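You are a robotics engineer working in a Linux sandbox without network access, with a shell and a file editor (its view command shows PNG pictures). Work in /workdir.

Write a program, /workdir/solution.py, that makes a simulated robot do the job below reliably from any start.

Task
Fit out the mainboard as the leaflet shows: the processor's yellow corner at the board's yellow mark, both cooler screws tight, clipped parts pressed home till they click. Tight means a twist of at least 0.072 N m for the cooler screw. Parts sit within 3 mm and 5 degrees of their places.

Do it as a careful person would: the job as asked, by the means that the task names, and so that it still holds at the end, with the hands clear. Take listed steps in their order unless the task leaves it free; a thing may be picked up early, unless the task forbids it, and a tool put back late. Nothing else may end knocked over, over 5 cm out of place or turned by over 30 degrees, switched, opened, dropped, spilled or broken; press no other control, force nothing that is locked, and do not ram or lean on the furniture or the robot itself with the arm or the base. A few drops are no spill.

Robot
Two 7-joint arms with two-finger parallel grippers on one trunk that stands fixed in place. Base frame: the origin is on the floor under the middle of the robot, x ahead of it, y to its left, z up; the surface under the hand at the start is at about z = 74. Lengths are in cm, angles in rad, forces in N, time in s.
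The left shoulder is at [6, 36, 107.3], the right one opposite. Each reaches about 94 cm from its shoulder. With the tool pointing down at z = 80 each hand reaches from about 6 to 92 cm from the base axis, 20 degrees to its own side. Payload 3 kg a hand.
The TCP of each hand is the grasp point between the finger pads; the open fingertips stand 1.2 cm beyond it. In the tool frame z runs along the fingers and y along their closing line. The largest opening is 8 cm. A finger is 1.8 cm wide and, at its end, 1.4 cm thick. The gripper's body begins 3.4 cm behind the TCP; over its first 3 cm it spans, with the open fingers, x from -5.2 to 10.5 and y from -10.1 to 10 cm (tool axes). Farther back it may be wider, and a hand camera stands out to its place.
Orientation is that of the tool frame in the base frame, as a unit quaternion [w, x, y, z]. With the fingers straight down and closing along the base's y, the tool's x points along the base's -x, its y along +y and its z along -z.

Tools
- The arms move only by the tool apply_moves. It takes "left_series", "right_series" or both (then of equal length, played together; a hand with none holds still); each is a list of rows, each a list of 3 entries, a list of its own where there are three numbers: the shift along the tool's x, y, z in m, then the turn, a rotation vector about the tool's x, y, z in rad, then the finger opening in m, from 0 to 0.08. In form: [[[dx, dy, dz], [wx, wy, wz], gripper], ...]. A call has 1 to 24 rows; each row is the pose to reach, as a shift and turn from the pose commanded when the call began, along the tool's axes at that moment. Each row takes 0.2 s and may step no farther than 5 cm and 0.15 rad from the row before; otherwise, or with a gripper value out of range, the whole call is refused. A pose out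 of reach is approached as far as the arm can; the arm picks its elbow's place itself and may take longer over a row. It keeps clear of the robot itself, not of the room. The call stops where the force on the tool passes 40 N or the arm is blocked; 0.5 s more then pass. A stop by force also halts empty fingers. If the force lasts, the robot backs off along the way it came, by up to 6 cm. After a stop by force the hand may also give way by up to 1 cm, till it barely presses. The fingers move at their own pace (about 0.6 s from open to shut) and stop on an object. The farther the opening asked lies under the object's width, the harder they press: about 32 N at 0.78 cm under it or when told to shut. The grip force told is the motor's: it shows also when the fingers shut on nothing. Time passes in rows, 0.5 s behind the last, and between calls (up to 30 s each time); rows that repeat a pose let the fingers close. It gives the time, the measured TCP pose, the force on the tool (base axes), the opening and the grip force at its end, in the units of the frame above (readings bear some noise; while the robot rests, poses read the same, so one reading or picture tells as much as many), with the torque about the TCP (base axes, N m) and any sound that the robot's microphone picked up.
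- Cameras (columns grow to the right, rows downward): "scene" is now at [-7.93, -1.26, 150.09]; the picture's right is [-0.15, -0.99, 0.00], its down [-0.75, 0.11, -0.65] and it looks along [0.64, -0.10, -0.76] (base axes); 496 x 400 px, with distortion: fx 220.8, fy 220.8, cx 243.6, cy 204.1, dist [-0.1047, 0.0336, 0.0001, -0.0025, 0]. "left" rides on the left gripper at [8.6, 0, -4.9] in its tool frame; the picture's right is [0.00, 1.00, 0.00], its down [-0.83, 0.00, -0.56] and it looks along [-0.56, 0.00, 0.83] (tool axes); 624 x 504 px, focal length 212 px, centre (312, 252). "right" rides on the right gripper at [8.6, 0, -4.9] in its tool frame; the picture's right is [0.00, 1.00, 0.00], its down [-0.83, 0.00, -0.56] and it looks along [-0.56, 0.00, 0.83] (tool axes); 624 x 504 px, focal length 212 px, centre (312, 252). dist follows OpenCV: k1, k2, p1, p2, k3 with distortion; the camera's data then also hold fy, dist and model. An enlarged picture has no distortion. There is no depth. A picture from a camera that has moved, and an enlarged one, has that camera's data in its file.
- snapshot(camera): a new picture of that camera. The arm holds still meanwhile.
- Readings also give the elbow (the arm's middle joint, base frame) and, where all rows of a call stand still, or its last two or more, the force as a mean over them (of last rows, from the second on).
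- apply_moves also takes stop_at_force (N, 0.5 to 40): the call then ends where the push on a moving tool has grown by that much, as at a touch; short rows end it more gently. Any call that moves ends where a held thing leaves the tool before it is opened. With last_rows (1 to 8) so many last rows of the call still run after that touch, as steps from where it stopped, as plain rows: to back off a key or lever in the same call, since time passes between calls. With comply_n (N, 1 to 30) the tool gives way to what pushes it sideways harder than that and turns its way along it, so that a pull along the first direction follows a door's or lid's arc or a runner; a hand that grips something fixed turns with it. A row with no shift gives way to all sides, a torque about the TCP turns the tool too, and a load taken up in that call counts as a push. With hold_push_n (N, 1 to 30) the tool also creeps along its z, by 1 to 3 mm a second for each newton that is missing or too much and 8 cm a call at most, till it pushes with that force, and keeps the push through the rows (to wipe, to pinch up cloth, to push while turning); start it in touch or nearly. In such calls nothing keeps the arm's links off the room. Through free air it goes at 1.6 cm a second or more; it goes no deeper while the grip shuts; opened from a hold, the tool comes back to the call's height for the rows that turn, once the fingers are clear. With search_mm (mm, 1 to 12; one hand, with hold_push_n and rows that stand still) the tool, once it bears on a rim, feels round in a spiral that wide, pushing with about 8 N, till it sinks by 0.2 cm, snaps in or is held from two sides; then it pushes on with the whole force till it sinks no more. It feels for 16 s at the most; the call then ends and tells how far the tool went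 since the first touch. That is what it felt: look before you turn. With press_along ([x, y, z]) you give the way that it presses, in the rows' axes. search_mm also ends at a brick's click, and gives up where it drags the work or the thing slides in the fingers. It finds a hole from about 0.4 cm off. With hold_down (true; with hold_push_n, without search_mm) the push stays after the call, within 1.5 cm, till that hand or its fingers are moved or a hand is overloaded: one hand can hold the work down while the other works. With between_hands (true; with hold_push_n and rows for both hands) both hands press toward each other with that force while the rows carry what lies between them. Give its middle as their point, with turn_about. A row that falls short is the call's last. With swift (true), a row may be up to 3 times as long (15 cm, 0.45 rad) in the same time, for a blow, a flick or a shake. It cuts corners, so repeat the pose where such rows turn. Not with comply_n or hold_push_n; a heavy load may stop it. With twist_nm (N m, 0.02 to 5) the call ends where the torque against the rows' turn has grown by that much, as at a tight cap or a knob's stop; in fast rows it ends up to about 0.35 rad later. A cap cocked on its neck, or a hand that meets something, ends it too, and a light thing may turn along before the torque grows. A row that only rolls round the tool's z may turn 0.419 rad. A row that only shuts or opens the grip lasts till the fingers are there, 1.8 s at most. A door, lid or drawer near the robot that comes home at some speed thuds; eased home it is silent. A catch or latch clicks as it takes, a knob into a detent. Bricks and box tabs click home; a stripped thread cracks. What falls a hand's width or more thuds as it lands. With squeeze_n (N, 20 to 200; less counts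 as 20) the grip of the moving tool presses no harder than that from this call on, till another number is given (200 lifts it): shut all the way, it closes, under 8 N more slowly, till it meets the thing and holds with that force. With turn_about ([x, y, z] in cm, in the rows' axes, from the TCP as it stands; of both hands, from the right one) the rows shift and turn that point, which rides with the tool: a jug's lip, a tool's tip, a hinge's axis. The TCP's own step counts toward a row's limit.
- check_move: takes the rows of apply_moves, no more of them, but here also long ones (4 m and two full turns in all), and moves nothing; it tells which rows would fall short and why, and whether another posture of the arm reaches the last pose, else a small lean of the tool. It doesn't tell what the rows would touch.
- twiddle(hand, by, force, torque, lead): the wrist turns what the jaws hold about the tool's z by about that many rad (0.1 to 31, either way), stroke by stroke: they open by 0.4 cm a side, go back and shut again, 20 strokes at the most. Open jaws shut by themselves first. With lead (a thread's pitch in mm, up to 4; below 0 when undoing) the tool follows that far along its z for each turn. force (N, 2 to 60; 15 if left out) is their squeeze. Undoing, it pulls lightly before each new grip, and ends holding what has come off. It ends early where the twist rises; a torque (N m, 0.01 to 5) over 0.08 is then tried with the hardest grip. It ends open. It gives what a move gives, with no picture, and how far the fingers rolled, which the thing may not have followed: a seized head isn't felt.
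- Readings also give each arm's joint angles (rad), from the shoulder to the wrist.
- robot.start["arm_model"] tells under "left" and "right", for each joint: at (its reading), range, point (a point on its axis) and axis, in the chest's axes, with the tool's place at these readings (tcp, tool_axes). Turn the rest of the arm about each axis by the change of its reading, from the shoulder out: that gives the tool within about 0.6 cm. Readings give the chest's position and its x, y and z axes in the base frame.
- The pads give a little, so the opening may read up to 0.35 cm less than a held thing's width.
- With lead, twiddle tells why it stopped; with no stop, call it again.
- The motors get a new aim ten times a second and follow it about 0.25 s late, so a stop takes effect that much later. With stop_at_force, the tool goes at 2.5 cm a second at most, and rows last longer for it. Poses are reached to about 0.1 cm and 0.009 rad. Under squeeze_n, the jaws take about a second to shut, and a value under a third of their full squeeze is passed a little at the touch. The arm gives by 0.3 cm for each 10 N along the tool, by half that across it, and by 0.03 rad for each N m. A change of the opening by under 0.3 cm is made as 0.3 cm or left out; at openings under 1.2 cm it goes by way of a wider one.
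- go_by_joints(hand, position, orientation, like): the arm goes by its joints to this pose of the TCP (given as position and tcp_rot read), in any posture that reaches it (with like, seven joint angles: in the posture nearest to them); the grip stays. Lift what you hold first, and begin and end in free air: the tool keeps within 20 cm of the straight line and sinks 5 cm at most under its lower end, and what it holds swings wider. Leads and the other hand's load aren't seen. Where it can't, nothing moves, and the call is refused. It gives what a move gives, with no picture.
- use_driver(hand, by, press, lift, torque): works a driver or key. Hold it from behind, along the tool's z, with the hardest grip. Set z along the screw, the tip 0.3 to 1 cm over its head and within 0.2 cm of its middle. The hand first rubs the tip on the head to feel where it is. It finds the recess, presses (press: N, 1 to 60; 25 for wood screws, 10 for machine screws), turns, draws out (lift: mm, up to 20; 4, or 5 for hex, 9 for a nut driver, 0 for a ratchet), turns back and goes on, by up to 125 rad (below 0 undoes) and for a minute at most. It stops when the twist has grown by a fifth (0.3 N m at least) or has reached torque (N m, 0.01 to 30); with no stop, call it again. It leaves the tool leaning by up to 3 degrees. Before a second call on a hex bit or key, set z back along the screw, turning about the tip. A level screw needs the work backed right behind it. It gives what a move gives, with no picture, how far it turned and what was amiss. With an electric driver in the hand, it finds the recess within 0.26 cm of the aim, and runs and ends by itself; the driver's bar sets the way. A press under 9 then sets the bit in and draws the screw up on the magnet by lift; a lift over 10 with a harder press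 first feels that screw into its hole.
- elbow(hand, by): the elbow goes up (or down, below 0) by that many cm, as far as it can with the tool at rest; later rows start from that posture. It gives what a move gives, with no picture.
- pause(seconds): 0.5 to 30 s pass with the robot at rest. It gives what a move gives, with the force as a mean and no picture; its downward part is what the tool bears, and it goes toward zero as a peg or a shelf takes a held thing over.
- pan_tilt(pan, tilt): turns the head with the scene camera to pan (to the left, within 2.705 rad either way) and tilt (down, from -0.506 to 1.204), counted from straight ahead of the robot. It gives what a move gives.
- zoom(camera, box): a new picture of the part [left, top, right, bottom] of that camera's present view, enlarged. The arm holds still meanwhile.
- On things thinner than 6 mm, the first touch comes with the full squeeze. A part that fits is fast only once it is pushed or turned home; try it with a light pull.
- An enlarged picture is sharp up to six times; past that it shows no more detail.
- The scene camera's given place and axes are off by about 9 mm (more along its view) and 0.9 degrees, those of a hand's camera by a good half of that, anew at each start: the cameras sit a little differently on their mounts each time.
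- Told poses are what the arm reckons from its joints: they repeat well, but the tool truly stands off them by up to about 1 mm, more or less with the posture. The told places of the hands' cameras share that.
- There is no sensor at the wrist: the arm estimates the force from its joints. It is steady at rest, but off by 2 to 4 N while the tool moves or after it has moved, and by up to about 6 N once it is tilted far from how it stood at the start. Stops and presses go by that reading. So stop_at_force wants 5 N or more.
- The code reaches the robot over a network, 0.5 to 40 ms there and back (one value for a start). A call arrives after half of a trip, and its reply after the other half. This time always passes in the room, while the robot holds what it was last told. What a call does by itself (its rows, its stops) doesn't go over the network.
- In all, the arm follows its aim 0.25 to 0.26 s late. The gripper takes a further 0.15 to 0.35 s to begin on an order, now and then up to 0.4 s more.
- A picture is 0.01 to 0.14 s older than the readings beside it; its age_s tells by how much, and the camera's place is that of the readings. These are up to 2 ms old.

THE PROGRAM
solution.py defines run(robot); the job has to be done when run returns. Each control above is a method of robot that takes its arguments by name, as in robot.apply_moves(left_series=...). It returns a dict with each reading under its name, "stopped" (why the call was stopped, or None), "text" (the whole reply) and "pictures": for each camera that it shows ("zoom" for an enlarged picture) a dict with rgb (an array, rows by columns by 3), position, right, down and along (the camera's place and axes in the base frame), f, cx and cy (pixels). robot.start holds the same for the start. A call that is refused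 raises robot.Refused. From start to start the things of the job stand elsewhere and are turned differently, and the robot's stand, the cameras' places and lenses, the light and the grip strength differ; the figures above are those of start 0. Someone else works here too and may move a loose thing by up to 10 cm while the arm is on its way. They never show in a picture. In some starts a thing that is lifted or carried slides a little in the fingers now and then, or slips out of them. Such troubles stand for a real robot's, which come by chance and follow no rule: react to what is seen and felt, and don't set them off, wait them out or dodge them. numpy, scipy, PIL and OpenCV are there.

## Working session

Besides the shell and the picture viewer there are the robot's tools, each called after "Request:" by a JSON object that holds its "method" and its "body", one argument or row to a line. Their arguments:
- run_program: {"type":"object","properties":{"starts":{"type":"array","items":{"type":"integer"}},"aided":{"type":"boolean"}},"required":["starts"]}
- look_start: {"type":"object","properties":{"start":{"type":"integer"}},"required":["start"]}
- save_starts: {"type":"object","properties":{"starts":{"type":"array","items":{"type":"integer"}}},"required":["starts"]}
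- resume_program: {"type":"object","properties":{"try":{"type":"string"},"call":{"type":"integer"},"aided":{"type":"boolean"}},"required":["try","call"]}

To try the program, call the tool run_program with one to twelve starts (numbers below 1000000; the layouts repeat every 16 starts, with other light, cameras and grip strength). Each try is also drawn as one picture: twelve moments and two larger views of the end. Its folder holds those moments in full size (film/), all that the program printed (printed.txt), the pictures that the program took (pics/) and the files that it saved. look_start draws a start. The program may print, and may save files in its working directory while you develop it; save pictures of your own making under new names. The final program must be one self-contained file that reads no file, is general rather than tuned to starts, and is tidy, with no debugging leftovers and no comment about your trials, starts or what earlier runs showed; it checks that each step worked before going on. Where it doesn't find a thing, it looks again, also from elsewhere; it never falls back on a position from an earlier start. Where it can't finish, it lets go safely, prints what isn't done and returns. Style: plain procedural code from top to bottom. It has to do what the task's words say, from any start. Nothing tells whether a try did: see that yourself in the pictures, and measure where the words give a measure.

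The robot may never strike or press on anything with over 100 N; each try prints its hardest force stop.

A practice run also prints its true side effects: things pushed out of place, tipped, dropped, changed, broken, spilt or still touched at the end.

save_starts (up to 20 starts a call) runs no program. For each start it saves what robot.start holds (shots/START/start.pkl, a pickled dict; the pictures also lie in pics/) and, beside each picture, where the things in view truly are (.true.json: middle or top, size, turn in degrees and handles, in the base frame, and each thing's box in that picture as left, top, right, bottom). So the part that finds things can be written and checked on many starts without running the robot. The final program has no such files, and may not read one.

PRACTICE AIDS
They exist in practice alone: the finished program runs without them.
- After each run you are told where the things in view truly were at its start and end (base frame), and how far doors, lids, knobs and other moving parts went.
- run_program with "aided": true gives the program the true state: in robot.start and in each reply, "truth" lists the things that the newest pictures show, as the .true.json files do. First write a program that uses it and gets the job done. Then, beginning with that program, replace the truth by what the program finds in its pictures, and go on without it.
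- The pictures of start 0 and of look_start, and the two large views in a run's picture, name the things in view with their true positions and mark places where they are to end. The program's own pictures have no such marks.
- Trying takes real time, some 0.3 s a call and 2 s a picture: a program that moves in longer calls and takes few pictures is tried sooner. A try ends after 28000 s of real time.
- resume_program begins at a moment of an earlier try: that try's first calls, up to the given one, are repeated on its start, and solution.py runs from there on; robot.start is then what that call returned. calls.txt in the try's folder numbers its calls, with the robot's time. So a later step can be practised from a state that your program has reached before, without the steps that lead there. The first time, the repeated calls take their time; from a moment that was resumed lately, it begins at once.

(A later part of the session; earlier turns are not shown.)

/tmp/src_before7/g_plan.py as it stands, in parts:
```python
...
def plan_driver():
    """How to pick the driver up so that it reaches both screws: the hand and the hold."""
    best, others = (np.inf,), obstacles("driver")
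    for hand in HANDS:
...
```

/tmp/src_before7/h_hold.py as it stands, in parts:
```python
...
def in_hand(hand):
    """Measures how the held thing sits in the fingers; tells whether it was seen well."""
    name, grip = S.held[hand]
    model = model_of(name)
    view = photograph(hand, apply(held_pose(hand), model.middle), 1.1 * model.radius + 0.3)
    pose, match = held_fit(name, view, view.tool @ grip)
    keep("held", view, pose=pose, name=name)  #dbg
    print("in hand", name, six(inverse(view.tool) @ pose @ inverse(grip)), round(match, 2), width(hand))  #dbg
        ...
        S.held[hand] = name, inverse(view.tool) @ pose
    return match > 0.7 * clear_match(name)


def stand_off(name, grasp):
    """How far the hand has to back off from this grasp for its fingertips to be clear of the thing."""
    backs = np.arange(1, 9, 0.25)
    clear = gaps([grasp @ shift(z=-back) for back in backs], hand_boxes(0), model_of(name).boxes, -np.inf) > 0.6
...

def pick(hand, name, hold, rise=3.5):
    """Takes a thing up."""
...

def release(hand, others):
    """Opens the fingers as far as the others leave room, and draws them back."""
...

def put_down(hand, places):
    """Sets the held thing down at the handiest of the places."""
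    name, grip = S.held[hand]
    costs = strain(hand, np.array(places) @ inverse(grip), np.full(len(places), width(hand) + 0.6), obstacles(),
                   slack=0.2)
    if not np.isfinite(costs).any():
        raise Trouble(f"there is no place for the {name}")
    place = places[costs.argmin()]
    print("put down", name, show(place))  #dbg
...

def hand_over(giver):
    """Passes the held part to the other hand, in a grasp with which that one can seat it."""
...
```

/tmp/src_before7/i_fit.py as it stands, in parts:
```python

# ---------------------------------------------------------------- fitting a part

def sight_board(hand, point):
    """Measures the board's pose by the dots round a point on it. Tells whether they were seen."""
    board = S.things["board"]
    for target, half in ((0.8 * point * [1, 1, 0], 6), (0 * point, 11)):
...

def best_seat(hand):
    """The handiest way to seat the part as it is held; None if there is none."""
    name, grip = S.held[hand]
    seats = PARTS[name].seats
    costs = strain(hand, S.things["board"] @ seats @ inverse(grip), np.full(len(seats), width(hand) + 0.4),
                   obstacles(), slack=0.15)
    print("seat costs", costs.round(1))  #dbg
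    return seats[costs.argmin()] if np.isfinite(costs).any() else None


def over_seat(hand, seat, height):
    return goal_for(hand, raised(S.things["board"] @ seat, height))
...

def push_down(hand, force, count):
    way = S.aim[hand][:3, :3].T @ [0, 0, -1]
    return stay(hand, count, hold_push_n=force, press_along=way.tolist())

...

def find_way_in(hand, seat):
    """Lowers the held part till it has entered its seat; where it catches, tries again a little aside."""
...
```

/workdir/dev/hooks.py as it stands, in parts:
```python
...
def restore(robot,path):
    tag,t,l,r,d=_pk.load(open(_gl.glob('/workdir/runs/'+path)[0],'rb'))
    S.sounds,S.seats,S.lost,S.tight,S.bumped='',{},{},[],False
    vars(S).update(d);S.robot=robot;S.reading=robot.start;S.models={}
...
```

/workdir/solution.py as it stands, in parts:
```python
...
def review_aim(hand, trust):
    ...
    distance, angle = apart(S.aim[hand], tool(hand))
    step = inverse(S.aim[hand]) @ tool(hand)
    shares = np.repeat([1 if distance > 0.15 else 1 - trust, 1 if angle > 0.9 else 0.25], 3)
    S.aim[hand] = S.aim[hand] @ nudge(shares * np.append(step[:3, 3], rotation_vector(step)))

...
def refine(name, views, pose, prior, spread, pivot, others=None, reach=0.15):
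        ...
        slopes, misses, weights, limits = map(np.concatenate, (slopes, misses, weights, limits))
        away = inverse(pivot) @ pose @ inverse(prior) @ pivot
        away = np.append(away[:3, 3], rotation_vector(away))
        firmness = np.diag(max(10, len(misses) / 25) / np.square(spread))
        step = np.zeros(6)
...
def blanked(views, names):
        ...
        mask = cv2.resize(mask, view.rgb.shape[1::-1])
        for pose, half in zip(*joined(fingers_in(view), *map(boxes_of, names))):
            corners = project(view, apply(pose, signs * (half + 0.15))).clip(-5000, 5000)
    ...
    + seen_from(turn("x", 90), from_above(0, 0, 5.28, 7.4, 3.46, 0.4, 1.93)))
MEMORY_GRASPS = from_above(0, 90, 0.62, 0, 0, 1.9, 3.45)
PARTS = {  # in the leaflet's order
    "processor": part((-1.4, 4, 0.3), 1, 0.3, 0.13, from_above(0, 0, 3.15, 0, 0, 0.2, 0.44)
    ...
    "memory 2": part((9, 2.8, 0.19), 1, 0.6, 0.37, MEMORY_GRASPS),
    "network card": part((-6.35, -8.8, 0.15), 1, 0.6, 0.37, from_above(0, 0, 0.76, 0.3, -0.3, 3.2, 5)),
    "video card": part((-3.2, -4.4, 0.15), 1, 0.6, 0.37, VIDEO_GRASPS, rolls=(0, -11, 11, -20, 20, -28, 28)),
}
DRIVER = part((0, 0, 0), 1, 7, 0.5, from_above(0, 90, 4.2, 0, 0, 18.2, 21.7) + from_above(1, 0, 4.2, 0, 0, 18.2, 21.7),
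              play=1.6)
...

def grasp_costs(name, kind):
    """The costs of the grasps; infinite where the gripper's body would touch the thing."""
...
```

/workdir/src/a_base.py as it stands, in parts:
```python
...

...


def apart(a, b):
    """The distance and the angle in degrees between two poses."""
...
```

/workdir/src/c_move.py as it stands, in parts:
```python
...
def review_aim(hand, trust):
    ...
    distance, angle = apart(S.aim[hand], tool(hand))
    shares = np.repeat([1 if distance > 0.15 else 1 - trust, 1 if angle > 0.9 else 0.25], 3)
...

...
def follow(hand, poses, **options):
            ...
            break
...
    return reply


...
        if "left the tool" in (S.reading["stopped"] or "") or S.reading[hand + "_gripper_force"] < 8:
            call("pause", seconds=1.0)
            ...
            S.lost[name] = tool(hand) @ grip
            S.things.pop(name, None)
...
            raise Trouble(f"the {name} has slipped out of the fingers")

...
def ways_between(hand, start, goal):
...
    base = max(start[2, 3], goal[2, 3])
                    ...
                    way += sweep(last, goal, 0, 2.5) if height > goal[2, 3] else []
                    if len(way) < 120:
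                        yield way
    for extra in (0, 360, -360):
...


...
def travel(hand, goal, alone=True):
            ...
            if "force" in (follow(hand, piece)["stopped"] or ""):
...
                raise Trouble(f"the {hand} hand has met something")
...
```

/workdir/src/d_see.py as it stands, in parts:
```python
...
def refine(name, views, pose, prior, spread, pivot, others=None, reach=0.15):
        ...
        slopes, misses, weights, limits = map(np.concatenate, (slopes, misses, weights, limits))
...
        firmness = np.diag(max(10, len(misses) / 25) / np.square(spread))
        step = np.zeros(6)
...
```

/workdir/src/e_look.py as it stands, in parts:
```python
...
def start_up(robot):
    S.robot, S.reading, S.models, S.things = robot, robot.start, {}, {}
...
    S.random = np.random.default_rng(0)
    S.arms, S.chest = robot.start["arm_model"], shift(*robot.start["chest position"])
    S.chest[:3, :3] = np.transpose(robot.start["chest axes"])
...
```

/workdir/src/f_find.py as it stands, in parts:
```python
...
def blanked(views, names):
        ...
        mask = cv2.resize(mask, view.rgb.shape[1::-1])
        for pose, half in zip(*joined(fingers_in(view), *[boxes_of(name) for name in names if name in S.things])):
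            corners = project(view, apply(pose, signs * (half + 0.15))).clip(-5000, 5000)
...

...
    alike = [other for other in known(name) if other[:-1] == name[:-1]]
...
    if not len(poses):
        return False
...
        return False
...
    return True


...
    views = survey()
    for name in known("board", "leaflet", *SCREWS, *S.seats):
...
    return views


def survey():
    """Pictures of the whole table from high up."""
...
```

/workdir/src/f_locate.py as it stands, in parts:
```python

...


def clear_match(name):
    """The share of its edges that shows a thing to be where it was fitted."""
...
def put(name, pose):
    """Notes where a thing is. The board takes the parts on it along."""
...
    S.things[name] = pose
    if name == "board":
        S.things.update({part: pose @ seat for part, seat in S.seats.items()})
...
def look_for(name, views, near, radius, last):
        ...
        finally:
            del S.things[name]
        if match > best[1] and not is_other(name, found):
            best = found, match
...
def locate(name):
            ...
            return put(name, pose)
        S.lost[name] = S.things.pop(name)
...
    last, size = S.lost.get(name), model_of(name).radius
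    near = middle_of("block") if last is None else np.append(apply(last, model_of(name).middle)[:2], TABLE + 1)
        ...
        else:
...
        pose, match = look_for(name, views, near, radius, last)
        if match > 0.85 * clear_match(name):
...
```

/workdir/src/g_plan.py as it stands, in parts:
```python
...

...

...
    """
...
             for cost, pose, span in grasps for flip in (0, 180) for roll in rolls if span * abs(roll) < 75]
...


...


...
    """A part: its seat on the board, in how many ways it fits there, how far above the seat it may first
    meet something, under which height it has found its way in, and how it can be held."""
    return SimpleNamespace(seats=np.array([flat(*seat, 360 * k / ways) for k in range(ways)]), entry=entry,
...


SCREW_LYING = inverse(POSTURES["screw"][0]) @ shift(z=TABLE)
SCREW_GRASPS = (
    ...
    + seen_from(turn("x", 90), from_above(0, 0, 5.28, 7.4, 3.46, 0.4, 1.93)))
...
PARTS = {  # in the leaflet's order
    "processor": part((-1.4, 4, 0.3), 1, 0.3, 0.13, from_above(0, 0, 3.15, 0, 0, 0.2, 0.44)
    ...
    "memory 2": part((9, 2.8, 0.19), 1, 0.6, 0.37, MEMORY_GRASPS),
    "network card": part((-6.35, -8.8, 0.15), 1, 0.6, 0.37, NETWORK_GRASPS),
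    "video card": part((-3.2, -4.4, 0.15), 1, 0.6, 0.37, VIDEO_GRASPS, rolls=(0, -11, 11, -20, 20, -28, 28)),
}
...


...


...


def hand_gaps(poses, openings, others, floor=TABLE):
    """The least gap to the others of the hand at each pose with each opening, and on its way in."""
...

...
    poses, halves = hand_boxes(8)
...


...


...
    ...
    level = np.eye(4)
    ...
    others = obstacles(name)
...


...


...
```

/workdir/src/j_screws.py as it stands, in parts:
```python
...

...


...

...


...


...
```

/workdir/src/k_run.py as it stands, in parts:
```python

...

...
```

```bash
cd /workdir; cp -r src /tmp/src_before7; python3 - <<'EOF'
import re
def sub(path, old, new, count=1):
    s=open(path).read()
    assert old in s, (path, old[:60])
    open(path,'w').write(s.replace(old,new,count))

# ---- base
sub('src/a_base.py','''def apart(a, b):''','''def six_of(pose):
    """The pose's shift and rotation vector."""
    return np.append(pose[:3, 3], rotation_vector(pose))


def apart(a, b):''')

# ---- moving
sub('src/c_move.py','''    step = inverse(S.aim[hand]) @ tool(hand)
    shares = np.repeat([1 if distance > 0.15 else 1 - trust, 1 if angle > 0.9 else 0.25], 3)
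    S.aim[hand] = S.aim[hand] @ nudge(shares * np.append(step[:3, 3], rotation_vector(step)))''',
'''    shares = np.repeat([1 if distance > 0.15 else 1 - trust, 1 if angle > 0.9 else 0.25], 3)
    S.aim[hand] = S.aim[hand] @ nudge(shares * six_of(inverse(S.aim[hand]) @ tool(hand)))''')
sub('src/c_move.py','''    check_hold(hand)
    return reply


def check_hold(hand):
    """Raises Trouble if the fingers have lost what they held; it is then to be looked for under them."""
    if S.held[hand] and S.opening[hand] == 0:
        if''','''    check_holds()
    return reply


def check_holds():
    """Raises Trouble if a hand has lost what it held; that is then to be looked for under the fingers."""
    for hand in [hand for hand in HANDS if S.held[hand]]:
        if''')
sub('src/c_move.py','''            del S.things[name]
            raise''','''            S.things.pop(name, None)
            move(hand, tool(hand) @ shift(z=-4), 1, stop_at_force=10)
            raise''')
sub('src/c_move.py','''    """Ways that rise from the start, cross over and sink to the goal; the plainest first."""''',
'''    """Ways that rise from the start, cross over and sink to the goal, the plainest first; then the straight ones."""''')
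sub('src/c_move.py','''                    if len(way) < 120:
                        yield way
''','''                    if len(way) < 120:
                        yield way
    for extra in (0, 360, -360):
        yield sweep(start, goal, extra)
''')
sub('src/c_move.py','S.bumped = True','S.doubt = True')
sub('src/d_see.py','''        away = inverse(pivot) @ pose @ inverse(prior) @ pivot
        away = np.append(away[:3, 3], rotation_vector(away))
''','''        away = six_of(inverse(pivot) @ pose @ inverse(prior) @ pivot)
''')
sub('src/e_look.py','''S.sounds, S.seats, S.lost, S.tight, S.bumped = "", {}, {}, [], False''',
'''S.sounds, S.seats, S.lost, S.tight, S.tried, S.doubt = "", {}, {}, [], [], False''')

# ---- finding
sub('src/f_find.py','''*map(boxes_of, names))):''','''*[boxes_of(name) for name in names if name in S.things])):''')
s=open('src/f_find.py').read()
a=s.index('def renew_stock'); b=s.index('def survey')
s=s[:a]+'''def renew(name, views):
    """Notes the thing's new place if the views show it to have moved; tells whether they do."""
    old, radius = S.things[name], model_of(name).radius
    alike = [other for other in known(name) if other[:-1] == name[:-1]]
    poses = search(name, blanked(views, ["board"] + alike), middle_of(name), 12 + radius)[0]
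    if not len(poses):
        return False
    new = poses[0] @ turn("z", 180 * (name == "stand" and apart(old, poses[0])[1] > 90))
    if np.diff(likeness(name, views, np.array([old, new]), 0.05 * radius)) < 0.35:
        return False
    print("moved", name, show(old), show(new))  #dbg
    S.things[name] = new
    return True


def renew_stock():
    """Surveys the table for loose things that have moved. Gives the views."""
    views = survey()
    for name in known("board", "leaflet", *SCREWS, *S.seats):
        renew(name, views)
    S.doubt = False
    return views


'''+s[b:]
open('src/f_find.py','w').write(s)

sub('src/f_locate.py','''    """Notes where a thing is. The board takes the parts on it along."""
    S.things[name] = pose
''','''    """Notes where a thing is. The board takes the parts on it along."""
    if name in SCREWS and abs(pose[2, 2]) < 0.9:
        pose = pose @ turn("z", np.degrees(np.arctan2(-pose[2, 1], -pose[2, 0])))  # its x points down
    if name == "frame" and pose[2, 2] < 0:
        pose = pose @ shift(z=0.7) @ turn("x", 180)  # it looks the same from both sides
    S.things[name] = pose
''')
sub('src/f_locate.py','''        S.lost[name] = S.things.pop(name)
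''','''        S.lost[name] = S.things.pop(name)
        renew_stock()
''')
sub('src/f_locate.py','''            views = survey()
            renew_stock(views)
''','''            views = renew_stock()
''')
sub('src/f_locate.py','''def clear_match(name):''','''def in_sight(name, view, pose):
    """Whether enough of a thing in this pose would show in the picture to tell."""
    model, eye = model_of(name), camera(view)[:3, 3]
    points = apply(pose, model.edge[visible_edges(model, apply(inverse(pose), eye), model.cores)])
    return covered(points, eye, joined(fingers_in(view), obstacles(name, "holder"))).mean() < 0.65


def clear_match(name):''')

# ---- planning
s=open('src/g_plan.py').read()
a=s.index('def part('); b=s.index('SCREW_LYING =')
s=s[:a]+'''def holds_from(grasps, rolls=(0,), play=0.8):
    """The grasps, either way round, with the tool's pose and the fingers' width both shut and open.

    The open fingers may come rolled about the thing's x by some degrees; shutting them turns it square.
    """
    table = [(cost + abs(roll) / 9, pose @ turn("z", flip), span, span + play + abs(roll) / 18,
              shift(*pose[:3, 3]) @ turn("x", roll) @ shift(*-pose[:3, 3]) @ pose @ turn("z", flip), roll == 0)
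             for cost, pose, span in grasps for flip in (0, 180) for roll in rolls if span * abs(roll) < 75]
    return SimpleNamespace(**dict(zip(("cost", "grasp", "span", "opening", "reach", "square"),
                                      map(np.array, zip(*table)))))


def hold_of(holds, k):
    return SimpleNamespace(**{key: values[k] for key, values in vars(holds).items()})


def part(seat, ways, entry, home, grasps, clips=True, **options):
    """A part: its seat on the board, in how many ways it fits there, how far above the seat it may first
    meet something, under which height it has found its way in, and how it can be held."""
    return SimpleNamespace(seats=np.array([flat(*seat, 360 * k / ways) for k in range(ways)]), entry=entry,
                           home=home, clips=clips, holds=holds_from(grasps, **options))


'''+s[b:]
s=s.replace('''MEMORY_GRASPS = from_above(0, 90, 0.62, 0, 0, 1.9, 3.45)
''','''MEMORY_GRASPS = [grasp for y in (0, -2.5, 2.5) for grasp in from_above(abs(y), 90, 0.62, 0, y, 1.9, 3.45)]
NETWORK_GRASPS = [grasp for x in (0.3, -1.3, 1.8) for grasp in from_above(abs(x - 0.3), 0, 0.76, x, -0.3, 3.2, 5)]
''').replace('from_above(0, 0, 0.76, 0.3, -0.3, 3.2, 5)),','NETWORK_GRASPS),')
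a=s.index('DRIVER = part('); b=s.index('def hand_gaps')
s=s[:a]+'''DRIVER_HOLDS = holds_from(from_above(0, 90, 4.2, 0, 0, 18.2, 21.7) + from_above(1, 0, 4.2, 0, 0, 18.2, 21.7), play=1.6)


def pinched(points, pose, spare):
    """The range in the tool's y of the points that lie between the pads, taken as larger by spare."""
    x, y, z = apply(inverse(pose), points).T
    y = y[(np.abs(x) < 0.9 + spare) & (np.abs(z - 0.3) < 0.9 + spare)]
    return np.array([y.min(), y.max()]) if len(y) else np.zeros(2)


def makeshift_holds(name):
    """Holds for a thing that has fallen anyhow: from above, closing along one of its own axes."""
    model, vertical, grasps = model_of(name), S.things[name][2, :3], []
    for across in np.eye(3)[np.abs(vertical) < 0.55]:
        frame, up = np.eye(4), unit(vertical - across * (vertical @ across))
        frame[:3, :3] = np.column_stack([np.cross(across, up), across, up])
        frame[:3, 3] = model.middle
        points = apply(inverse(frame), np.vstack([model.face, model.edge]))
        steps = int(points[:, 0].max() / 1.1)
        for x in 1.1 * np.arange(-steps, steps + 1):
            top = points[np.abs(points[:, 0] - x) < 0.9, 2].max(initial=-np.inf)
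            for tips in {max(points[:, 2].min() + 0.1, top - depth) for depth in (0.5, 1, 1.7)}:
                for cost, pose, _ in from_above(abs(x) / 3, 0, 0, x, 0, tips, top) if top > tips + 0.2 else []:
                    inner, outer = pinched(points, pose, -0.1), pinched(points, pose, 0.1)
                    if 0.3 < np.ptp(inner) < 7.1 and np.ptp(outer) - np.ptp(inner) < 0.1:
                        grasps.append((cost + 0.6 / (top - tips), frame @ pose @ shift(y=inner.mean()), np.ptp(inner)))
    if not grasps:
        raise Trouble(f"the {name} offers no hold")
    return holds_from(grasps)


'''+s[b:]
a=s.index('def grasp_costs')
s=s[:a]+'''def hold_costs(name, holds):
    """The costs of the holds; infinite where the gripper's body would touch the thing."""
    poses, halves = hand_boxes(8)
    clear = gaps(holds.grasp, (poses[6:], halves[6:]), model_of(name).boxes, -np.inf) > 0.15
    return np.where(clear, holds.cost, np.inf)


def seat_costs(name, hand, holds):
    """The strain of seating the part with this hand in each of the holds."""
    return easiest(hand, S.things["board"] @ PARTS[name].seats, holds.grasp, holds.span + 0.4, obstacles(name))[0]


def meetings(name, giver, given, taken):
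    """Low poses of the part in free air where the one hand can hold it so and the other take it so."""
    down, across = unit(given[:3, 2] + taken[:3, 2]), unit(taken[:3, 2] - given[:3, 2]) * side_of(giver)
    level = np.eye(4)
    level[:3, :3] = np.cross(down, across), across, -down
    level = level @ shift(*-(given[:3, 3] + taken[:3, 3]) / 2)
    poses = np.array([flat(x, y, z, yaw) @ turn("y", lean) @ level for x in (42, 52, 62) for y in (-24, -12, 0, 12, 24)
                      for z in (79, 83, 88, 94) for yaw in (0, -30, 30) for lean in (0, -20)])
    others = obstacles(name)
    costs = np.where(gaps(poses, model_of(name).boxes, others) > 2, (poses @ given)[:, 2, 3] / 10, np.inf)
    costs += 1.0 * (np.abs(apply(inverse(S.things["board"]), (poses @ given)[:, :3, 3])[:, :2]) < 15).all(1)
    for hand, grasp in ((giver, given), (other_hand(giver), taken)):
        fine = np.flatnonzero(np.isfinite(costs) & (gaps(poses @ grasp, hand_boxes(8), others) > 1.5))
        if not len(fine):
            return []
        angles, room = postures(hand, poses[fine] @ grasp)
        room = np.minimum(room, postures(hand, poses[fine] @ grasp @ shift(z=-8))[1])
        more = np.full(len(poses), np.inf)
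        more[fine] = np.where((room > 0.2) & (arm_gaps(hand, angles) > 1), 0.5 / room.clip(0.2), np.inf)
        costs += more
    return poses[np.argsort(costs)[:min(6, np.isfinite(costs).sum())]]


def taking_costs(name, taker):
    """The costs of the part's holds for a hand that is to take it over and seat it."""
    holds = PARTS[name].holds
    return np.where(holds.square, hold_costs(name, holds) + seat_costs(name, taker, holds), np.inf)


def handovers(name, giver, given, span, costs, slack=0.0):
    """The ways in which the other hand can take the part over, as its hold and the part's pose."""
    holds = PARTS[name].holds
    gap = hand_gaps(holds.grasp, holds.opening, placed(hand_boxes(span + 0.5), given), -np.inf) + slack
    askew = np.abs(holds.grasp[:, :3, 2] @ given[:3, 2]) < 0.95
    costs = np.where((gap > 0.05) & askew, costs + 0.1 / gap.clip(0.05), np.inf)
    for k in np.argsort(costs)[:min(4, np.isfinite(costs).sum())]:
        for pose in meetings(name, giver, given, holds.grasp[k]):
            yield hold_of(holds, k), pose


def free_spots(name, lying=None):
    """Poses at which the thing could lie on the bare table, as usual or in the given postures."""
    model = model_of(name)
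    places = [shift(x, y) for x in np.arange(S.table_edge + model.radius + 3, 70, 3) for y in range(-48, 49, 3)]
    room = (shift(z=TABLE + 2)[None], np.array([[model.radius + 2.5] * 2 + [1]]))
    places = [place for place, gap in zip(places, gaps(places, room, obstacles(name))) if gap > 0]
    places.sort(key=lambda place: max(np.linalg.norm(place[:3, 3] + [0, 0, 107] - shoulder(hand)) for hand in HANDS))
    chosen = []
    for place in places:
        if len(chosen) < 4 and all(np.linalg.norm(place - other) > 7 for other in chosen):
            chosen.append(place)
    return [place @ turn("z", yaw) @ shift(*-apply(pose, model.middle)[:2]) @ pose for place in chosen
            for yaw in range(0, 360, 45) for pose in lying or ON_TABLE.get(name.rstrip(" 12"), [shift(z=TABLE)])]


def picks_of(name, holds, rise=3.5):
    """The ways to take the thing up, the easiest first; those that have been tried before cost more."""
    pose, picks = S.things[name], []
    standing = name in SCREWS and abs(pose[2, 2]) > 0.9
    alike = [pose @ turn("z", yaw) for yaw in (range(0, 360, 30) if standing else [0])]
    for hand in HANDS:
        costs, poses = easiest(hand, alike, holds.reach, holds.opening, obstacles(name), rise)
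        costs += hold_costs(name, holds)
        picks += [SimpleNamespace(cost=costs[k] + 0.7 * S.tried.count((name, hand, k)), hand=hand, number=k,
                                  pose=poses[k], hold=hold_of(holds, k)) for k in np.flatnonzero(np.isfinite(costs))]
    return sorted(picks, key=lambda plan: plan.cost)


def cheapest(picks, more):
    """The best pick, given what each hold costs each hand later on, and its cost; None if there is none."""
    costs = [plan.cost + more[plan.hand][plan.number] for plan in picks] + [np.inf]
    return picks[np.argmin(costs)] if min(costs) < np.inf else None, min(costs)


def pick_to_pass(name, picks):
    """The easiest pick after which the other hand can take the part over and seat it."""
    costs = {hand: taking_costs(name, other_hand(hand)) for hand in HANDS}
    for plan in picks[:400]:
        for _ in handovers(name, plan.hand, plan.hold.grasp, plan.hold.span, costs[plan.hand]):
            return plan
    return None


def pick_to_lay(name, picks):
    """The easiest pick after which the part can be laid on the table the right way up."""
    spots = free_spots(name)
    for plan in [plan for plan in picks if spots and (spots[0] @ plan.hold.grasp)[2, 2] < -0.5][:24]:
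        if easiest(plan.hand, spots, plan.hold.grasp[None], [plan.hold.span + 0.6], obstacles(name))[0][0] < np.inf:
            return plan
    return None


def plan_pick(name, laid):
    """How to pick the part up, and whether it is only to be laid down again in a handier way.

    That is done where there is no other way, or, unless it has been done before, only an awkward one.
    """
    for makeshift in (False, True):
        holds = makeshift_holds(name) if makeshift else PARTS[name].holds
        picks = picks_of(name, holds)
        direct, cost = cheapest(picks, {hand: seat_costs(name, hand, holds) for hand in HANDS})
        print("plan", name, makeshift, len(picks), round(float(cost), 1))  #dbg
        aside = pick_to_lay(name, picks) if cost > 6 else None
        if laid or name in CARDS + SCREWS or not aside:
            plan = direct or pick_to_pass(name, picks)
            if plan:
                return plan, False
        if aside:
            return aside, True
    raise Trouble(f"no hand can take the {name}")


def plan_driver():
    """How to pick the driver up so that it reaches both screws and its stand."""
    for makeshift in (False, True):
        holds = makeshift_holds("driver") if makeshift else DRIVER_HOLDS
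        stops = [S.things["board"] @ PARTS[name].seats[::4] @ shift(z=1) for name in SCREWS] + [driver_places()]
        more = {hand: sum(easiest(hand, places, holds.grasp, holds.span, obstacles("driver", "stand"))[0]
                          for places in stops) for hand in HANDS}
        plan, cost = cheapest(picks_of("driver", holds, 8), more)
        print("plan driver", makeshift, cost)  #dbg
        if plan:
            return plan
    raise Trouble("no hand can bring the driver to the screws")


def driver_places():
    """The driver's pose in its stand, and the same turned a little either way."""
    return np.array([S.things["stand"] @ S.in_stand @ turn("z", yaw) for yaw in (0, -10, 10, -20, 20)])
'''
open('src/g_plan.py','w').write(s)
EOF
grep -n "IN_STAND" src/*.py
```

```text
src/f_find.py:20:IN_STAND = shift(4.2, 0, 0.65)
src/f_find.py:152:            S.things[name] = poses[likeness("driver", views, poses @ IN_STAND, 0.4).argmax()]
src/f_find.py:153:            S.things["driver"] = S.things[name] @ IN_STAND
```

```bash
cd /workdir; python3 - <<'EOF'
def sub(path, old, new, count=1):
    s=open(path).read()
    assert old in s, (path, old[:60])
    open(path,'w').write(s.replace(old,new,count))
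sub('src/g_plan.py','obstacles("driver", "stand")','obstacles("driver")')
sub('src/g_plan.py','[driver_places()]','[driver_places(range(0, 360, 30))]')
s=open('src/g_plan.py').read()
s=s[:s.index('def driver_places')]+'''def driver_places(yaws):
    """The driver's pose in its stand, turned by each of these angles."""
    return np.array([S.things["stand"] @ S.in_stand @ turn("z", yaw) for yaw in yaws])
'''
open('src/g_plan.py','w').write(s)

sub('src/h_hold.py','''    name, grip = S.held[hand]
    model = model_of(name)
    view = photograph(hand, apply(held_pose(hand), model.middle), 1.1 * model.radius + 0.3)
''','''    name, grip = S.held[hand]
    model = model_of(name)
    view = photograph(hand, apply(held_pose(hand), model.middle), 1.1 * model.radius + 0.3)
    check_holds()
''')
sub('src/h_hold.py','''    """Measures how the held thing sits in the fingers; tells whether it was seen well."""''','''    """Measures how the held thing sits in the fingers."""''')
sub('src/h_hold.py','''    return match > 0.7 * clear_match(name)


def stand_off''','''

def stand_off''')
s=open('src/h_hold.py').read()
a=s.index('def pick('); b=s.index('def release')
s=s[:a]+'''def pick(name, plan, rise=3.5):
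    """Takes a thing up."""
    hand, hold, model = plan.hand, plan.hold, model_of(name)
    S.tried.append((name, hand, plan.number))
    print("pick", name, hand, six(hold.reach @ DOWN), float(hold.opening))  #dbg
    pose, back = plan.pose, stand_off(name, hold.reach)
    set_fingers(hand, hold.opening)
    travel(hand, pose @ hold.reach @ shift(z=-back))
    view = photograph(hand, middle_of(name), 1.2 * model.radius + 0.3)
    if in_sight(name, view, pose):
        freedom = LEVEL * [1, 1, 1, 1, 1, name not in SCREWS or abs(pose[2, 2]) < 0.9]
        pose, match = fit(name, [view], pose, min(0.15, 0.1 * model.radius), freedom)
        keep(name, view, pose=pose)  #dbg
        print("hover", name, six(inverse(plan.pose) @ pose), round(match, 2), back)  #dbg
        if match < 0.75 * clear_match(name) or apart(pose @ hold.reach, plan.pose @ hold.reach)[0] > 0.6:
            raise Trouble(f"the {name} is no longer where it was")
    S.things[name] = S.origin = pose
    goal = pose @ hold.reach
    reach_in(hand, goal, back, 8)
    if not grip_shut(hand, hold.span):
        set_fingers(hand, hold.opening)
        move(hand, goal @ shift(z=-back), 1)
        raise Trouble(f"the fingers did not get hold of the {name}")
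    S.held[hand] = name, nudge(IN_PADS * six_of(inverse(tool(hand)) @ goal)) @ inverse(hold.grasp)
    if move(hand, raised(tool(hand), rise), 0.7)["stopped"]:
        raise Trouble(f"the {name} does not come free")


'''+s[b:]
s=s.replace('''    costs = strain(hand, np.array(places) @ inverse(grip), np.full(len(places), width(hand) + 0.6), obstacles(),
                   slack=0.2)
    if not np.isfinite(costs).any():
        raise Trouble(f"there is no place for the {name}")
''','''    costs = strain_at(hand, places, 0.6, 0.2)
    if not np.isfinite(costs).any():
        raise NoWay(f"there is no place for the {name}")
''').replace('''def put_down(hand, places):
    """Sets the held thing down at the handiest of the places."""
    name, grip = S.held[hand]
''','''def strain_at(hand, places, wider, slack):
    """The strain of having the held thing at each of the places, with room to open the fingers wider."""
    poses = goal_for(hand, np.reshape(places, (-1, 4, 4)))
    return strain(hand, poses, np.full(len(poses), width(hand) + wider), obstacles(), slack=slack)


def put_down(hand, places):
    """Sets the held thing down at the handiest of the places."""
    name = S.held[hand][0]
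''')
a=s.index('def hand_over')
s=s[:a]+'''def meet(giver):
    """Brings the held part and the other hand together. Gives the hold that this hand is to take."""
    (name, grip), taker = S.held[giver], other_hand(giver)
    park(taker)
    for hold, place in handovers(name, giver, inverse(grip), width(giver), taking_costs(name, taker), slack=0.15):
        goal, ready = goal_for(giver, place), place @ hold.grasp @ shift(z=-stand_off(name, hold.grasp) - 4)
        if route(giver, S.aim[giver], goal, all_but(giver)) \\
                and route(taker, S.aim[taker], ready, joined(obstacles(), placed(carried(giver), goal))):
            print("handover", show(place), six(hold.grasp @ DOWN), hold.span)  #dbg
            set_fingers(taker, hold.opening)
            travel(giver, goal)
            travel(taker, ready, alone=False)
            return hold
    raise NoWay(f"the {name} cannot be passed to the other hand")


def seen_by_taker(giver, grasp):
    """The pose of the part in the one hand as the other hand's camera sees it."""
    name, before = S.held[giver][0], held_pose(giver)
    model = model_of(name)
    view = photograph(other_hand(giver), apply(before, model.middle), 1.1 * model.radius + 0.4)
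    sight = np.linalg.qr((before[:3, 3] - camera(view)[:3, 3])[:, None], "complete")[0]
    pivot = shift(*(before @ grasp)[:3, 3])
    pivot[:3, :3] = sight * np.linalg.det(sight)
    pose, match = refine(name, [view], before, before, np.array([0.05, 0.2, 0.2, 0.015, 0.015, 0.015]), pivot,
                         placed(hand_boxes(width(giver)), tool(giver)), 0.25)
    keep("taker", view, pose=pose, name=name)  #dbg
    print("taker sees", six(inverse(before @ grasp) @ pose @ grasp), round(match, 2))  #dbg
    return pose if match > 0.7 * clear_match(name) else before


def hand_over(giver):
    """Passes the held part to the other hand, in a hold with which that one can seat it."""
    name, taker, hold = S.held[giver][0], other_hand(giver), meet(giver)
    back = stand_off(name, hold.grasp) + 0.4
    in_hand(giver)
    move(taker, held_pose(giver) @ hold.grasp @ shift(z=-back), 1.5, stop_at_force=8)
    pose = seen_by_taker(giver, hold.grasp)
    checkpoint("meeting")  #dbg
    reach_in(taker, pose @ hold.grasp, back, 6)
    if not grip_shut(taker, hold.span):
        set_fingers(taker, hold.opening)
        move(taker, pose @ hold.grasp @ shift(z=-back - 4), 1)
        raise Trouble(f"the other hand did not get hold of the {name}")
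    S.held[taker] = name, inverse(tool(taker)) @ pose
    release(giver, placed(hand_boxes(width(taker)), tool(taker)))
    move(giver, tool(giver) @ shift(z=-5), 2)
    in_hand(taker)
'''
open('src/h_hold.py','w').write(s)

s=open('src/i_fit.py').read()
a=s.index('def best_seat'); b=s.index('def over_seat')
s=s[:a]+'''def best_seat(hand):
    """The handiest way to seat the part as it is held; None if there is none."""
    seats = PARTS[S.held[hand][0]].seats
    costs = strain_at(hand, S.things["board"] @ seats, 0.4, 0.15)
    print("seat costs", costs.min().round(1))  #dbg
    return seats[costs.argmin()] if np.isfinite(costs).any() else None


'''+s[b:]
s=s.replace('''def push_down(hand, force, count):
    way = S.aim[hand][:3, :3].T @ [0, 0, -1]
    return stay(hand, count, hold_push_n=force, press_along=way.tolist())''','''def push_down(hand, force, count, **options):
    way = S.aim[hand][:3, :3].T @ [0, 0, -1]
    return stay(hand, count, hold_push_n=force, press_along=way.tolist(), **options)''')
s=s.replace('''# ---------------------------------------------------------------- fitting a part
''','''# ---------------------------------------------------------------- fitting a part

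ROUND_ABOUT = np.array([(0, 0), (0, 0), (1, 0), (-1, 0), (0, 1), (0, -1), (1, 1), (-1, -1), (1, -1), (-1, 1)])

''')
a=s.index('def find_way_in')
s=s[:a]+'''def lower(hand, seat, aside):
    """Lowers the held part onto its seat, a little aside, till it touches. Tells whether it has gone in."""
    name, grip = S.held[hand]
    kind, aim = PARTS[name], seat @ shift(*aside)
    in_hand(hand)
    if apart(grip, S.held[hand][1])[1] > 3 and best_seat(hand) is None:
        raise Trouble(f"the {name} has turned in the fingers")
    settle(hand, over_seat(hand, aim, kind.entry + 0.3))
    print("over", six(off_seat(hand, seat)))  #dbg
    for _ in range(2):
        move(hand, over_seat(hand, aim, -0.1), 0.15, stop_at_force=6)
        print("lowered", six(off_seat(hand, seat)))  #dbg
        if off_seat(hand, seat)[2, 3] < kind.home:
            return True
    return False


def back_up(hand, seat):
    """Lifts the held part off its seat and measures the board anew."""
    move(hand, raised(tool(hand), PARTS[S.held[hand][0]].entry + 0.9 - off_seat(hand, seat)[2, 3]), 0.5)
    sight_board(hand, seat[:3, 3])


def lay_in(hand, seat):
    """Lays a loose part into its seat; where it catches, tries again a little aside."""
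    name = S.held[hand][0]
    for aside in 0.09 * ROUND_ABOUT:
        if lower(hand, seat, aside):
            if name not in SCREWS:
                push_down(hand, 8, 4)
            return
        back_up(hand, seat)
    raise Trouble(f"the {name} does not go into its seat")


def press_home(hand):
    """Pushes down ever harder till the clips snap; tells whether they did."""
    for force in (18, 25, 30):
        if "snap" not in S.sounds:
            push_down(hand, force, 6)
            print("push", force, show(tool(hand)), brief(S.reading, {hand + "_series": 0}))  #dbg
    if "snap" not in S.sounds:
        move(hand, raised(S.aim[hand], -0.2), 0.1)
    return "snap" in S.sounds


def clip_in(hand, seat):
    """Presses a part home till it clicks; where it catches, feels round for the way in."""
    S.sounds = ""
    for attempt, aside in enumerate(0.09 * ROUND_ABOUT[:6]):
        entered = lower(hand, seat, aside)
        if attempt and not entered:
            push_down(hand, 14, 4, search_mm=4)
            print("searched", six(off_seat(hand, seat)), brief(S.reading, {hand + "_series": 0}))  #dbg
        if "snap" in S.sounds or (entered or attempt) and press_home(hand):
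            return
        back_up(hand, seat)
    raise Trouble(f"the {S.held[hand][0]} does not click home")


def seat_taken(name, pose):
    """The seat in which a part with this pose sits; None if there is none."""
    for seat in PARTS[name].seats:
        away = inverse(S.things["board"] @ seat) @ pose
        lowest, angle = (-0.7, 10) if name in SCREWS else (-0.25, 3)
        if np.hypot(*away[:2, 3]) < 0.2 and lowest < away[2, 3] < 0.25 and apart(np.eye(4), away)[1] < angle:
            return seat
    return None


def seen_seated(hand, name):
    """Whether a picture shows the part to sit in its seat."""
    model, pose = model_of(name), S.things[name]
    view = photograph(hand, middle_of(name), 1.2 * model.radius + 0.3)
    spread = np.array([0.05, 0.05, 0.2, 0.03, 0.03, 0.01]) * np.repeat([1, 3 / model.radius], 3)
    found, match = refine(name, [view], pose, pose, spread, pose, obstacles(name))
    keep("after", view, pose=found, name=name)  #dbg
    print("after", six(inverse(pose) @ found), round(match, 2))  #dbg
    return match > 0.8 * clear_match(name) and seat_taken(name, found) is not None


def seat_part(hand):
    """Puts the held part into its seat, and notes it as seated once that is heard or seen."""
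    name, seat = S.held[hand][0], best_seat(hand)
    if seat is None:
        raise Trouble(f"the {name} cannot be seated as it is held")
    kind = PARTS[name]
    bring_over(hand, seat, kind.entry + 1.6)
    checkpoint("over " + name)  #dbg
    if kind.clips:
        clip_in(hand, seat)
        S.seats[name] = seat
    else:
        lay_in(hand, seat)
    print("seated", six(off_seat(hand, seat)))  #dbg
    release(hand, obstacles())
    put(name, S.things["board"] @ seat)
    move(hand, raised(tool(hand), 1.5))
    if not kind.clips and seen_seated(hand, name):
        S.seats[name] = seat


def let_go(hand):
    """Sets down what the hand holds: in its stand or on the bare table, else where it was taken, else anyhow."""
    name = S.held[hand][0]
    move(hand, raised(tool(hand), 2), 0.7)
    if name == "driver":
        return return_driver(hand)
    for places in (free_spots(name), [S.origin], free_spots(name, [resting(name, held_pose(hand))])):
        try:
            return put_down(hand, places)
        except NoWay:
            continue
    set_down_here(hand)


def set_down_here(hand):
    """Lowers the held thing till it touches, and lets it go."""
    move(hand, raised(tool(hand), TABLE - tool(hand)[2, 3]), 0.5, stop_at_force=6)
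    release(hand, obstacles())


def recover():
    """Frees the hands after a mishap, and looks round if things may have been pushed."""
    for hand in HANDS:
        if S.held[hand]:
            let_go(hand)
    if S.doubt or "board" not in S.things:
        locate("board")
        renew_stock()


def install(name):
    """Fetches a part and fits it, with new attempts after a mishap."""
    laid = False
    for _ in range(10):
        try:
            recover()
            if name in S.seats:
                return
            locate(name)
            seat = None if PARTS[name].clips else seat_taken(name, S.things[name])
            if seat is not None:
                S.seats[name] = seat
                continue
            plan, aside = plan_pick(name, laid)
            pick(name, plan)
            in_hand(plan.hand)
            if aside:
                put_down(plan.hand, free_spots(name))
                laid = True
            elif best_seat(plan.hand) is None:
                checkpoint("picked " + name)  #dbg
                hand_over(plan.hand)
                seat_part(other_hand(plan.hand))
            else:
                seat_part(plan.hand)
        except Trouble as trouble:
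            print("Trying again:", trouble)
            trouble_seen(trouble)  #dbg
    if name not in S.seats:
        raise Trouble(f"the {name} could not be fitted")
'''
open('src/i_fit.py','w').write(s)

s=open('src/j_screws.py').read()
a=s.index('def sight_tip'); b=s.index('def draw_out')
s=s[:a]+'''def sight_tip(hand):
    """Measures where the held driver's tip is; the driver may have tipped in the fingers."""
    view = photograph(hand, apply(held_pose(hand), [0, 0, 6]), 4)
    check_holds()
    starts = [view.tool @ turn("y", pitch) @ S.held[hand][1] for pitch in (0, -1.3, 1.3, -2.6, 2.6, -4, 4)]
    spread = np.array([0.1, 0.1, 0.05, 0.01, 0.02, 0.01])
    fits = [refine("driver", [view], start, start, spread, view.tool, reach=0.3) for start in starts]
    found, match = max(fits, key=lambda found: found[1] + 0.1 * (found is fits[0]))
    keep("tip", view, pose=found, name="driver")  #dbg
    print("tip", six(inverse(held_pose(hand)) @ found), [round(f[1], 2) for f in fits])  #dbg
    if match > 0.4:
        S.held[hand] = "driver", inverse(view.tool) @ found


'''+s[b:]
a=s.index('def tighten(')
s=s[:a]+'''def tighten(hand, name):
    """Drives a screw in till it has sunk and the driver's clutch clicks."""
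    heads = PARTS[name].seats @ shift(z=1.35)
    head = heads[strain_at(hand, S.things["board"] @ heads, 0, 0).argmin()]
    bring_over(hand, head, 4)
    for aside in 0.15 * ROUND_ABOUT[:6]:
        sight_tip(hand)
        settle(hand, over_seat(hand, head @ shift(*aside), 0.5), 0.06)
        checkpoint("drive")  #dbg
        S.sounds, lowest, weight = "", np.inf, S.reading[hand + "_force"][2]
        for _ in range(6):
            push_down(hand, 12, 12)
            height = off_seat(hand, head)[2, 3]
            print("drive", six(off_seat(hand, head)), brief(S.reading, {hand + "_series": 0}))  #dbg
            if "click" in S.sounds or height > lowest - 0.03 or height < -1.3:
                break
            lowest = height
        if "click" in S.sounds and height < -0.38:
            S.tight.append(name)
        draw_out(hand, weight)
        if name in S.tight:
            return
        sight_board(hand, head[:3, 3])
    del S.seats[name]
    raise Trouble(f"the {name} does not get tight")


def return_driver(hand):
    """Puts the driver back into its stand, turned as it stood if that can be done."""
    yaws = np.arange(-180, 180, 10)
    for attempt in range(4):
        place = driver_places(yaws)[(strain_at(hand, driver_places(yaws), 0.6, 0.3) + np.abs(yaws)).argmin()]
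        travel(hand, goal_for(hand, raised(place, 8)))
        view = photograph(hand, middle_of("stand"), 14)
        keep("stand", view, pose=S.things["stand"])  #dbg
        if renew("stand", [view]):
            continue
        sight_tip(hand)
        settle(hand, goal_for(hand, raised(place, 6.9)), 0.08)
        move(hand, goal_for(hand, raised(place, -0.2)), 0.5, stop_at_force=7)
        if attempt and held_pose(hand)[2, 3] > place[2, 3] + 1.5:
            push_down(hand, 9, 4, search_mm=8)
            move(hand, raised(tool(hand), place[2, 3] - 0.2 - held_pose(hand)[2, 3]), 0.5, stop_at_force=7)
        print("driver back", six(inverse(place) @ held_pose(hand)))  #dbg
        if held_pose(hand)[2, 3] < place[2, 3] + 1.5:
            release(hand, obstacles())
            return put("driver", place)
        move(hand, raised(tool(hand), 1.5), 0.7)
    raise Trouble("the driver does not go back into its stand")


def driver_stands():
    return "driver" in S.things and S.things["driver"][2, 2] > 0.99 and S.things["driver"][2, 3] < TABLE + 2.2


def tighten_screws():
    """Fetches the electric driver, tightens both screws and puts it back, with new attempts after a mishap."""
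    for _ in range(6):
        try:
            recover()
            for name in SCREWS:
                install(name)
            if len(S.tight) == 2 and driver_stands():
                return
            locate("driver")
            if driver_stands():
                S.in_stand = inverse(S.things["stand"]) @ S.things["driver"]
            plan = plan_driver()
            pick("driver", plan, rise=8)
            for name in SCREWS:
                if name not in S.tight:
                    tighten(plan.hand, name)
            return return_driver(plan.hand)
        except Trouble as trouble:
            print("Trying again:", trouble)
            trouble_seen(trouble)  #dbg
    raise Trouble("the work with the driver could not be finished")
'''
open('src/j_screws.py','w').write(s)

open('src/k_run.py','w').write('''

# ---------------------------------------------------------------- the job

def get_ready():
    """Finds all things, with new attempts if that fails."""
    for _ in range(3):
        try:
            return prepare()
        except Trouble as trouble:
            print("Looking again:", trouble)
            trouble_seen(trouble)  #dbg
    raise Trouble("the things could not be found")


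def clear_hands():
    """Sets down whatever is still held, and takes the hands away from the work."""
    for hand in HANDS:
        for step in (let_go, set_down_here):
            try:
                if S.held[hand]:
                    step(hand)
            except Trouble as trouble:
                print("While letting go:", trouble)
    for hand in HANDS:
        try:
            park(hand)
        except Trouble as trouble:
            print("While drawing back:", trouble)


def run(robot):
    start_up(robot)
    try:
        get_ready()
        for name in PARTS:
            install(name)
            checkpoint(name)  #dbg
            if name == SCREWS[-1]:
                tighten_screws()
                checkpoint("tight")  #dbg
    except Trouble as trouble:
        print("Giving up:", trouble)
        say("Giving up:", trouble)  #dbg
    clear_hands()
    undone = [f"{name} not fitted" for name in PARTS if name not in S.seats]
    undone += [f"{name} not tight" for name in SCREWS if name not in S.tight]
    undone += ["driver not in its stand"] * (not driver_stands())
    print("Not done: " + ", ".join(undone) if undone else "All parts are fitted and both screws are tight.")
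    say(S.calls, undone or "ALL DONE")  #dbg
''')
sub('src/e_look.py','''    S.random = np.random.default_rng(0)
''','''    S.random, S.in_stand = np.random.default_rng(0), IN_STAND
''')
sub('dev/hooks.py',"S.sounds,S.seats,S.lost,S.tight,S.bumped='',{},{},[],False","S.sounds,S.seats,S.lost,S.tight,S.tried,S.doubt,S.in_stand='',{},{},[],[],False,IN_STAND")
EOF
python3 dev/build.py hooks && python3 -m pyflakes solution.py 2>&1 | head -20; cat dev/t8.py; cat dev/off.py
```

```text
python3.13: No module named pyflakes
exec(open('/workdir/dev/t4.py').read().split("if __name__")[0])
def keep(*a,**k): pass
def world(s):
    things,S.table_edge,T=pickle.load(open(f'/tmp/things{s}.pkl','rb'));S.things=things;S.held=dict.fromkeys(HANDS);S.opening=dict.fromkeys(HANDS,8.)
    st=pickle.load(open(f'/workdir/shots/{s}/start.pkl','rb'))
    S.arms=st['arm_model'];S.chest=shift(*st['chest position']);S.chest[:3,:3]=np.transpose(st['chest axes']);S.reading=st
    for n in ('rest','fan','cooler','low sink','processor'):
        ts=[t for t in T if t['name']==TN[n]]
        if n=='rest': ts=[t for t in T if t['name']=='processor']
        if ts and np.linalg.norm(np.array(ts[0]['centre'][:2])-middle_of(n)[:2])>2: S.things[n]=flat(*ts[0]['centre'][:2],TABLE+(1.5 if n=='processor' else 0),ts[0]['yaw'])
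    for k,t in enumerate([t for t in T if t['name']=='cooler screw']):
        p=flat(*t['centre'][:2],0,t['yaw'])
        S.things['screw %d'%(k+1)]=p@shift(z=TABLE+.8) if t['centre'][2]>75 else p@shift(-.67)@POSTURES['screw'][0]
if __name__=='__main__':
  for s in map(int,sys.argv[1:]):
    world(s);print('=====',s,show(S.things['board']),'video',show(S.things['video card']))
    for name in PARTS:
        t=time.time()
        try: plan_pick(name,False)
        except Trouble as e: print('   TROUBLE',e)
        if time.time()-t>3: print('    slow %.1f'%(time.time()-t))
        S.things[name]=S.things['board']@PARTS[name].seats[0]
        if name=='screw 2':
            try: plan_driver()
            except Trouble as e: print('   TROUBLE',e)
import sys,pickle,glob,time
sys.path.insert(0,'/workdir/dev')
from build import source
exec(compile(source(),'SRC','exec'))
np.set_printoptions(precision=3,suppress=True,linewidth=170)
def load(run): return pickle.load(open(glob.glob(f'/workdir/runs/{run}/log.pkl')[-1],'rb'))
def mont(ims,cols,out='/tmp/a.png',sc=1,gam=0.75,labels=None):
    h=max(i.shape[0] for i in ims);w=max(i.shape[1] for i in ims)
    rows=(len(ims)+cols-1)//cols
    M=np.zeros((rows*h,cols*w,3),np.uint8)
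    for i,im in enumerate(ims):
        im=(255*(np.clip(im,0,255)/255.)**gam).astype(np.uint8).copy()
        if im.ndim==2: im=np.dstack([im]*3)
        if labels: cv2.putText(im,str(labels[i]),(4,24),0,0.55/sc,(255,255,0),2)
        M[(i//cols)*h:(i//cols)*h+im.shape[0],(i%cols)*w:(i%cols)*w+im.shape[1]]=im
    if sc!=1: M=cv2.resize(M,None,fx=sc,fy=sc,interpolation=cv2.INTER_AREA)
    cv2.imwrite(out,M[...,::-1])
def oldview(l):
    T=l.get('tool')
    if T is None: T=shift(*l['pose'][0]);T[:3,:3]=l['pose'][1]
    q=Rotation.from_matrix(T[:3,:3]).as_quat();h=l['hand']
    S.reading={h+'_tcp_rot':[q[3],*q[:3]],h+'_position':T[:3,3],h+'_grip_width':l.get('g',8)}
    v=as_view(h,l['cam']);v.tag=l['tag'];v.truth=l.get('truth');return v
def fresh():
    CAM=shift(8.6,0,-4.9);CAM[:3,:3]=np.array([[0,1,0],[-0.8264,0,-0.563],[-0.563,0,0.8264]]).T;S.mount={h:CAM.copy() for h in HANDS};S.balance={h:np.ones(3,np.float32) for h in HANDS};S.random=np.random.default_rng(0)
S.models={};fresh()
def draw(v,items,im=None,col=(255,0,255),r=1):
    im=v.rgb.copy() if im is None else im
    for n,p in items:
        m=model_of(n);e=visible_edges(m,apply(inverse(p),camera(v)[:3,3]),m.cores)
        for u in project(v,apply(p,m.edge[e])):
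            if abs(u).max()<2000: cv2.circle(im,(int(u[0]*4-2),int(u[1]*4-2)),int(r*3),col,-1,shift=2)
    return im
def show(p): return '(%.2f %.2f %.2f y%.1f t%.1f)'%(*p[:3,3],heading(p),np.degrees(np.arccos(min(1,p[2,2]))))
def six(p): return '[%.2f %.2f %.2f | %.1f %.1f %.1f]'%(*p[:3,3],*np.degrees(rotation_vector(p)))
def state(path):
    d=pickle.load(open(glob.glob('/workdir/runs/'+path)[0],'rb'))[-1];vars(S).update(d)
def ray(v,uv):
    c=camera(v);return c[:3,3],unit(c[:3,:3]@np.append((np.array(uv)-v.centre)/v.f,1))
def tri(*obs):
    A=0;b=0
    for v,uv in obs:
        o,d=ray(v,uv);M=np.eye(3)-np.outer(d,d);A=A+M;b=b+M@o
    p=np.linalg.solve(A,b);return p,[np.linalg.norm(np.cross(p-ray(v,uv)[0],ray(v,uv)[1])).round(3) for v,uv in obs]
```

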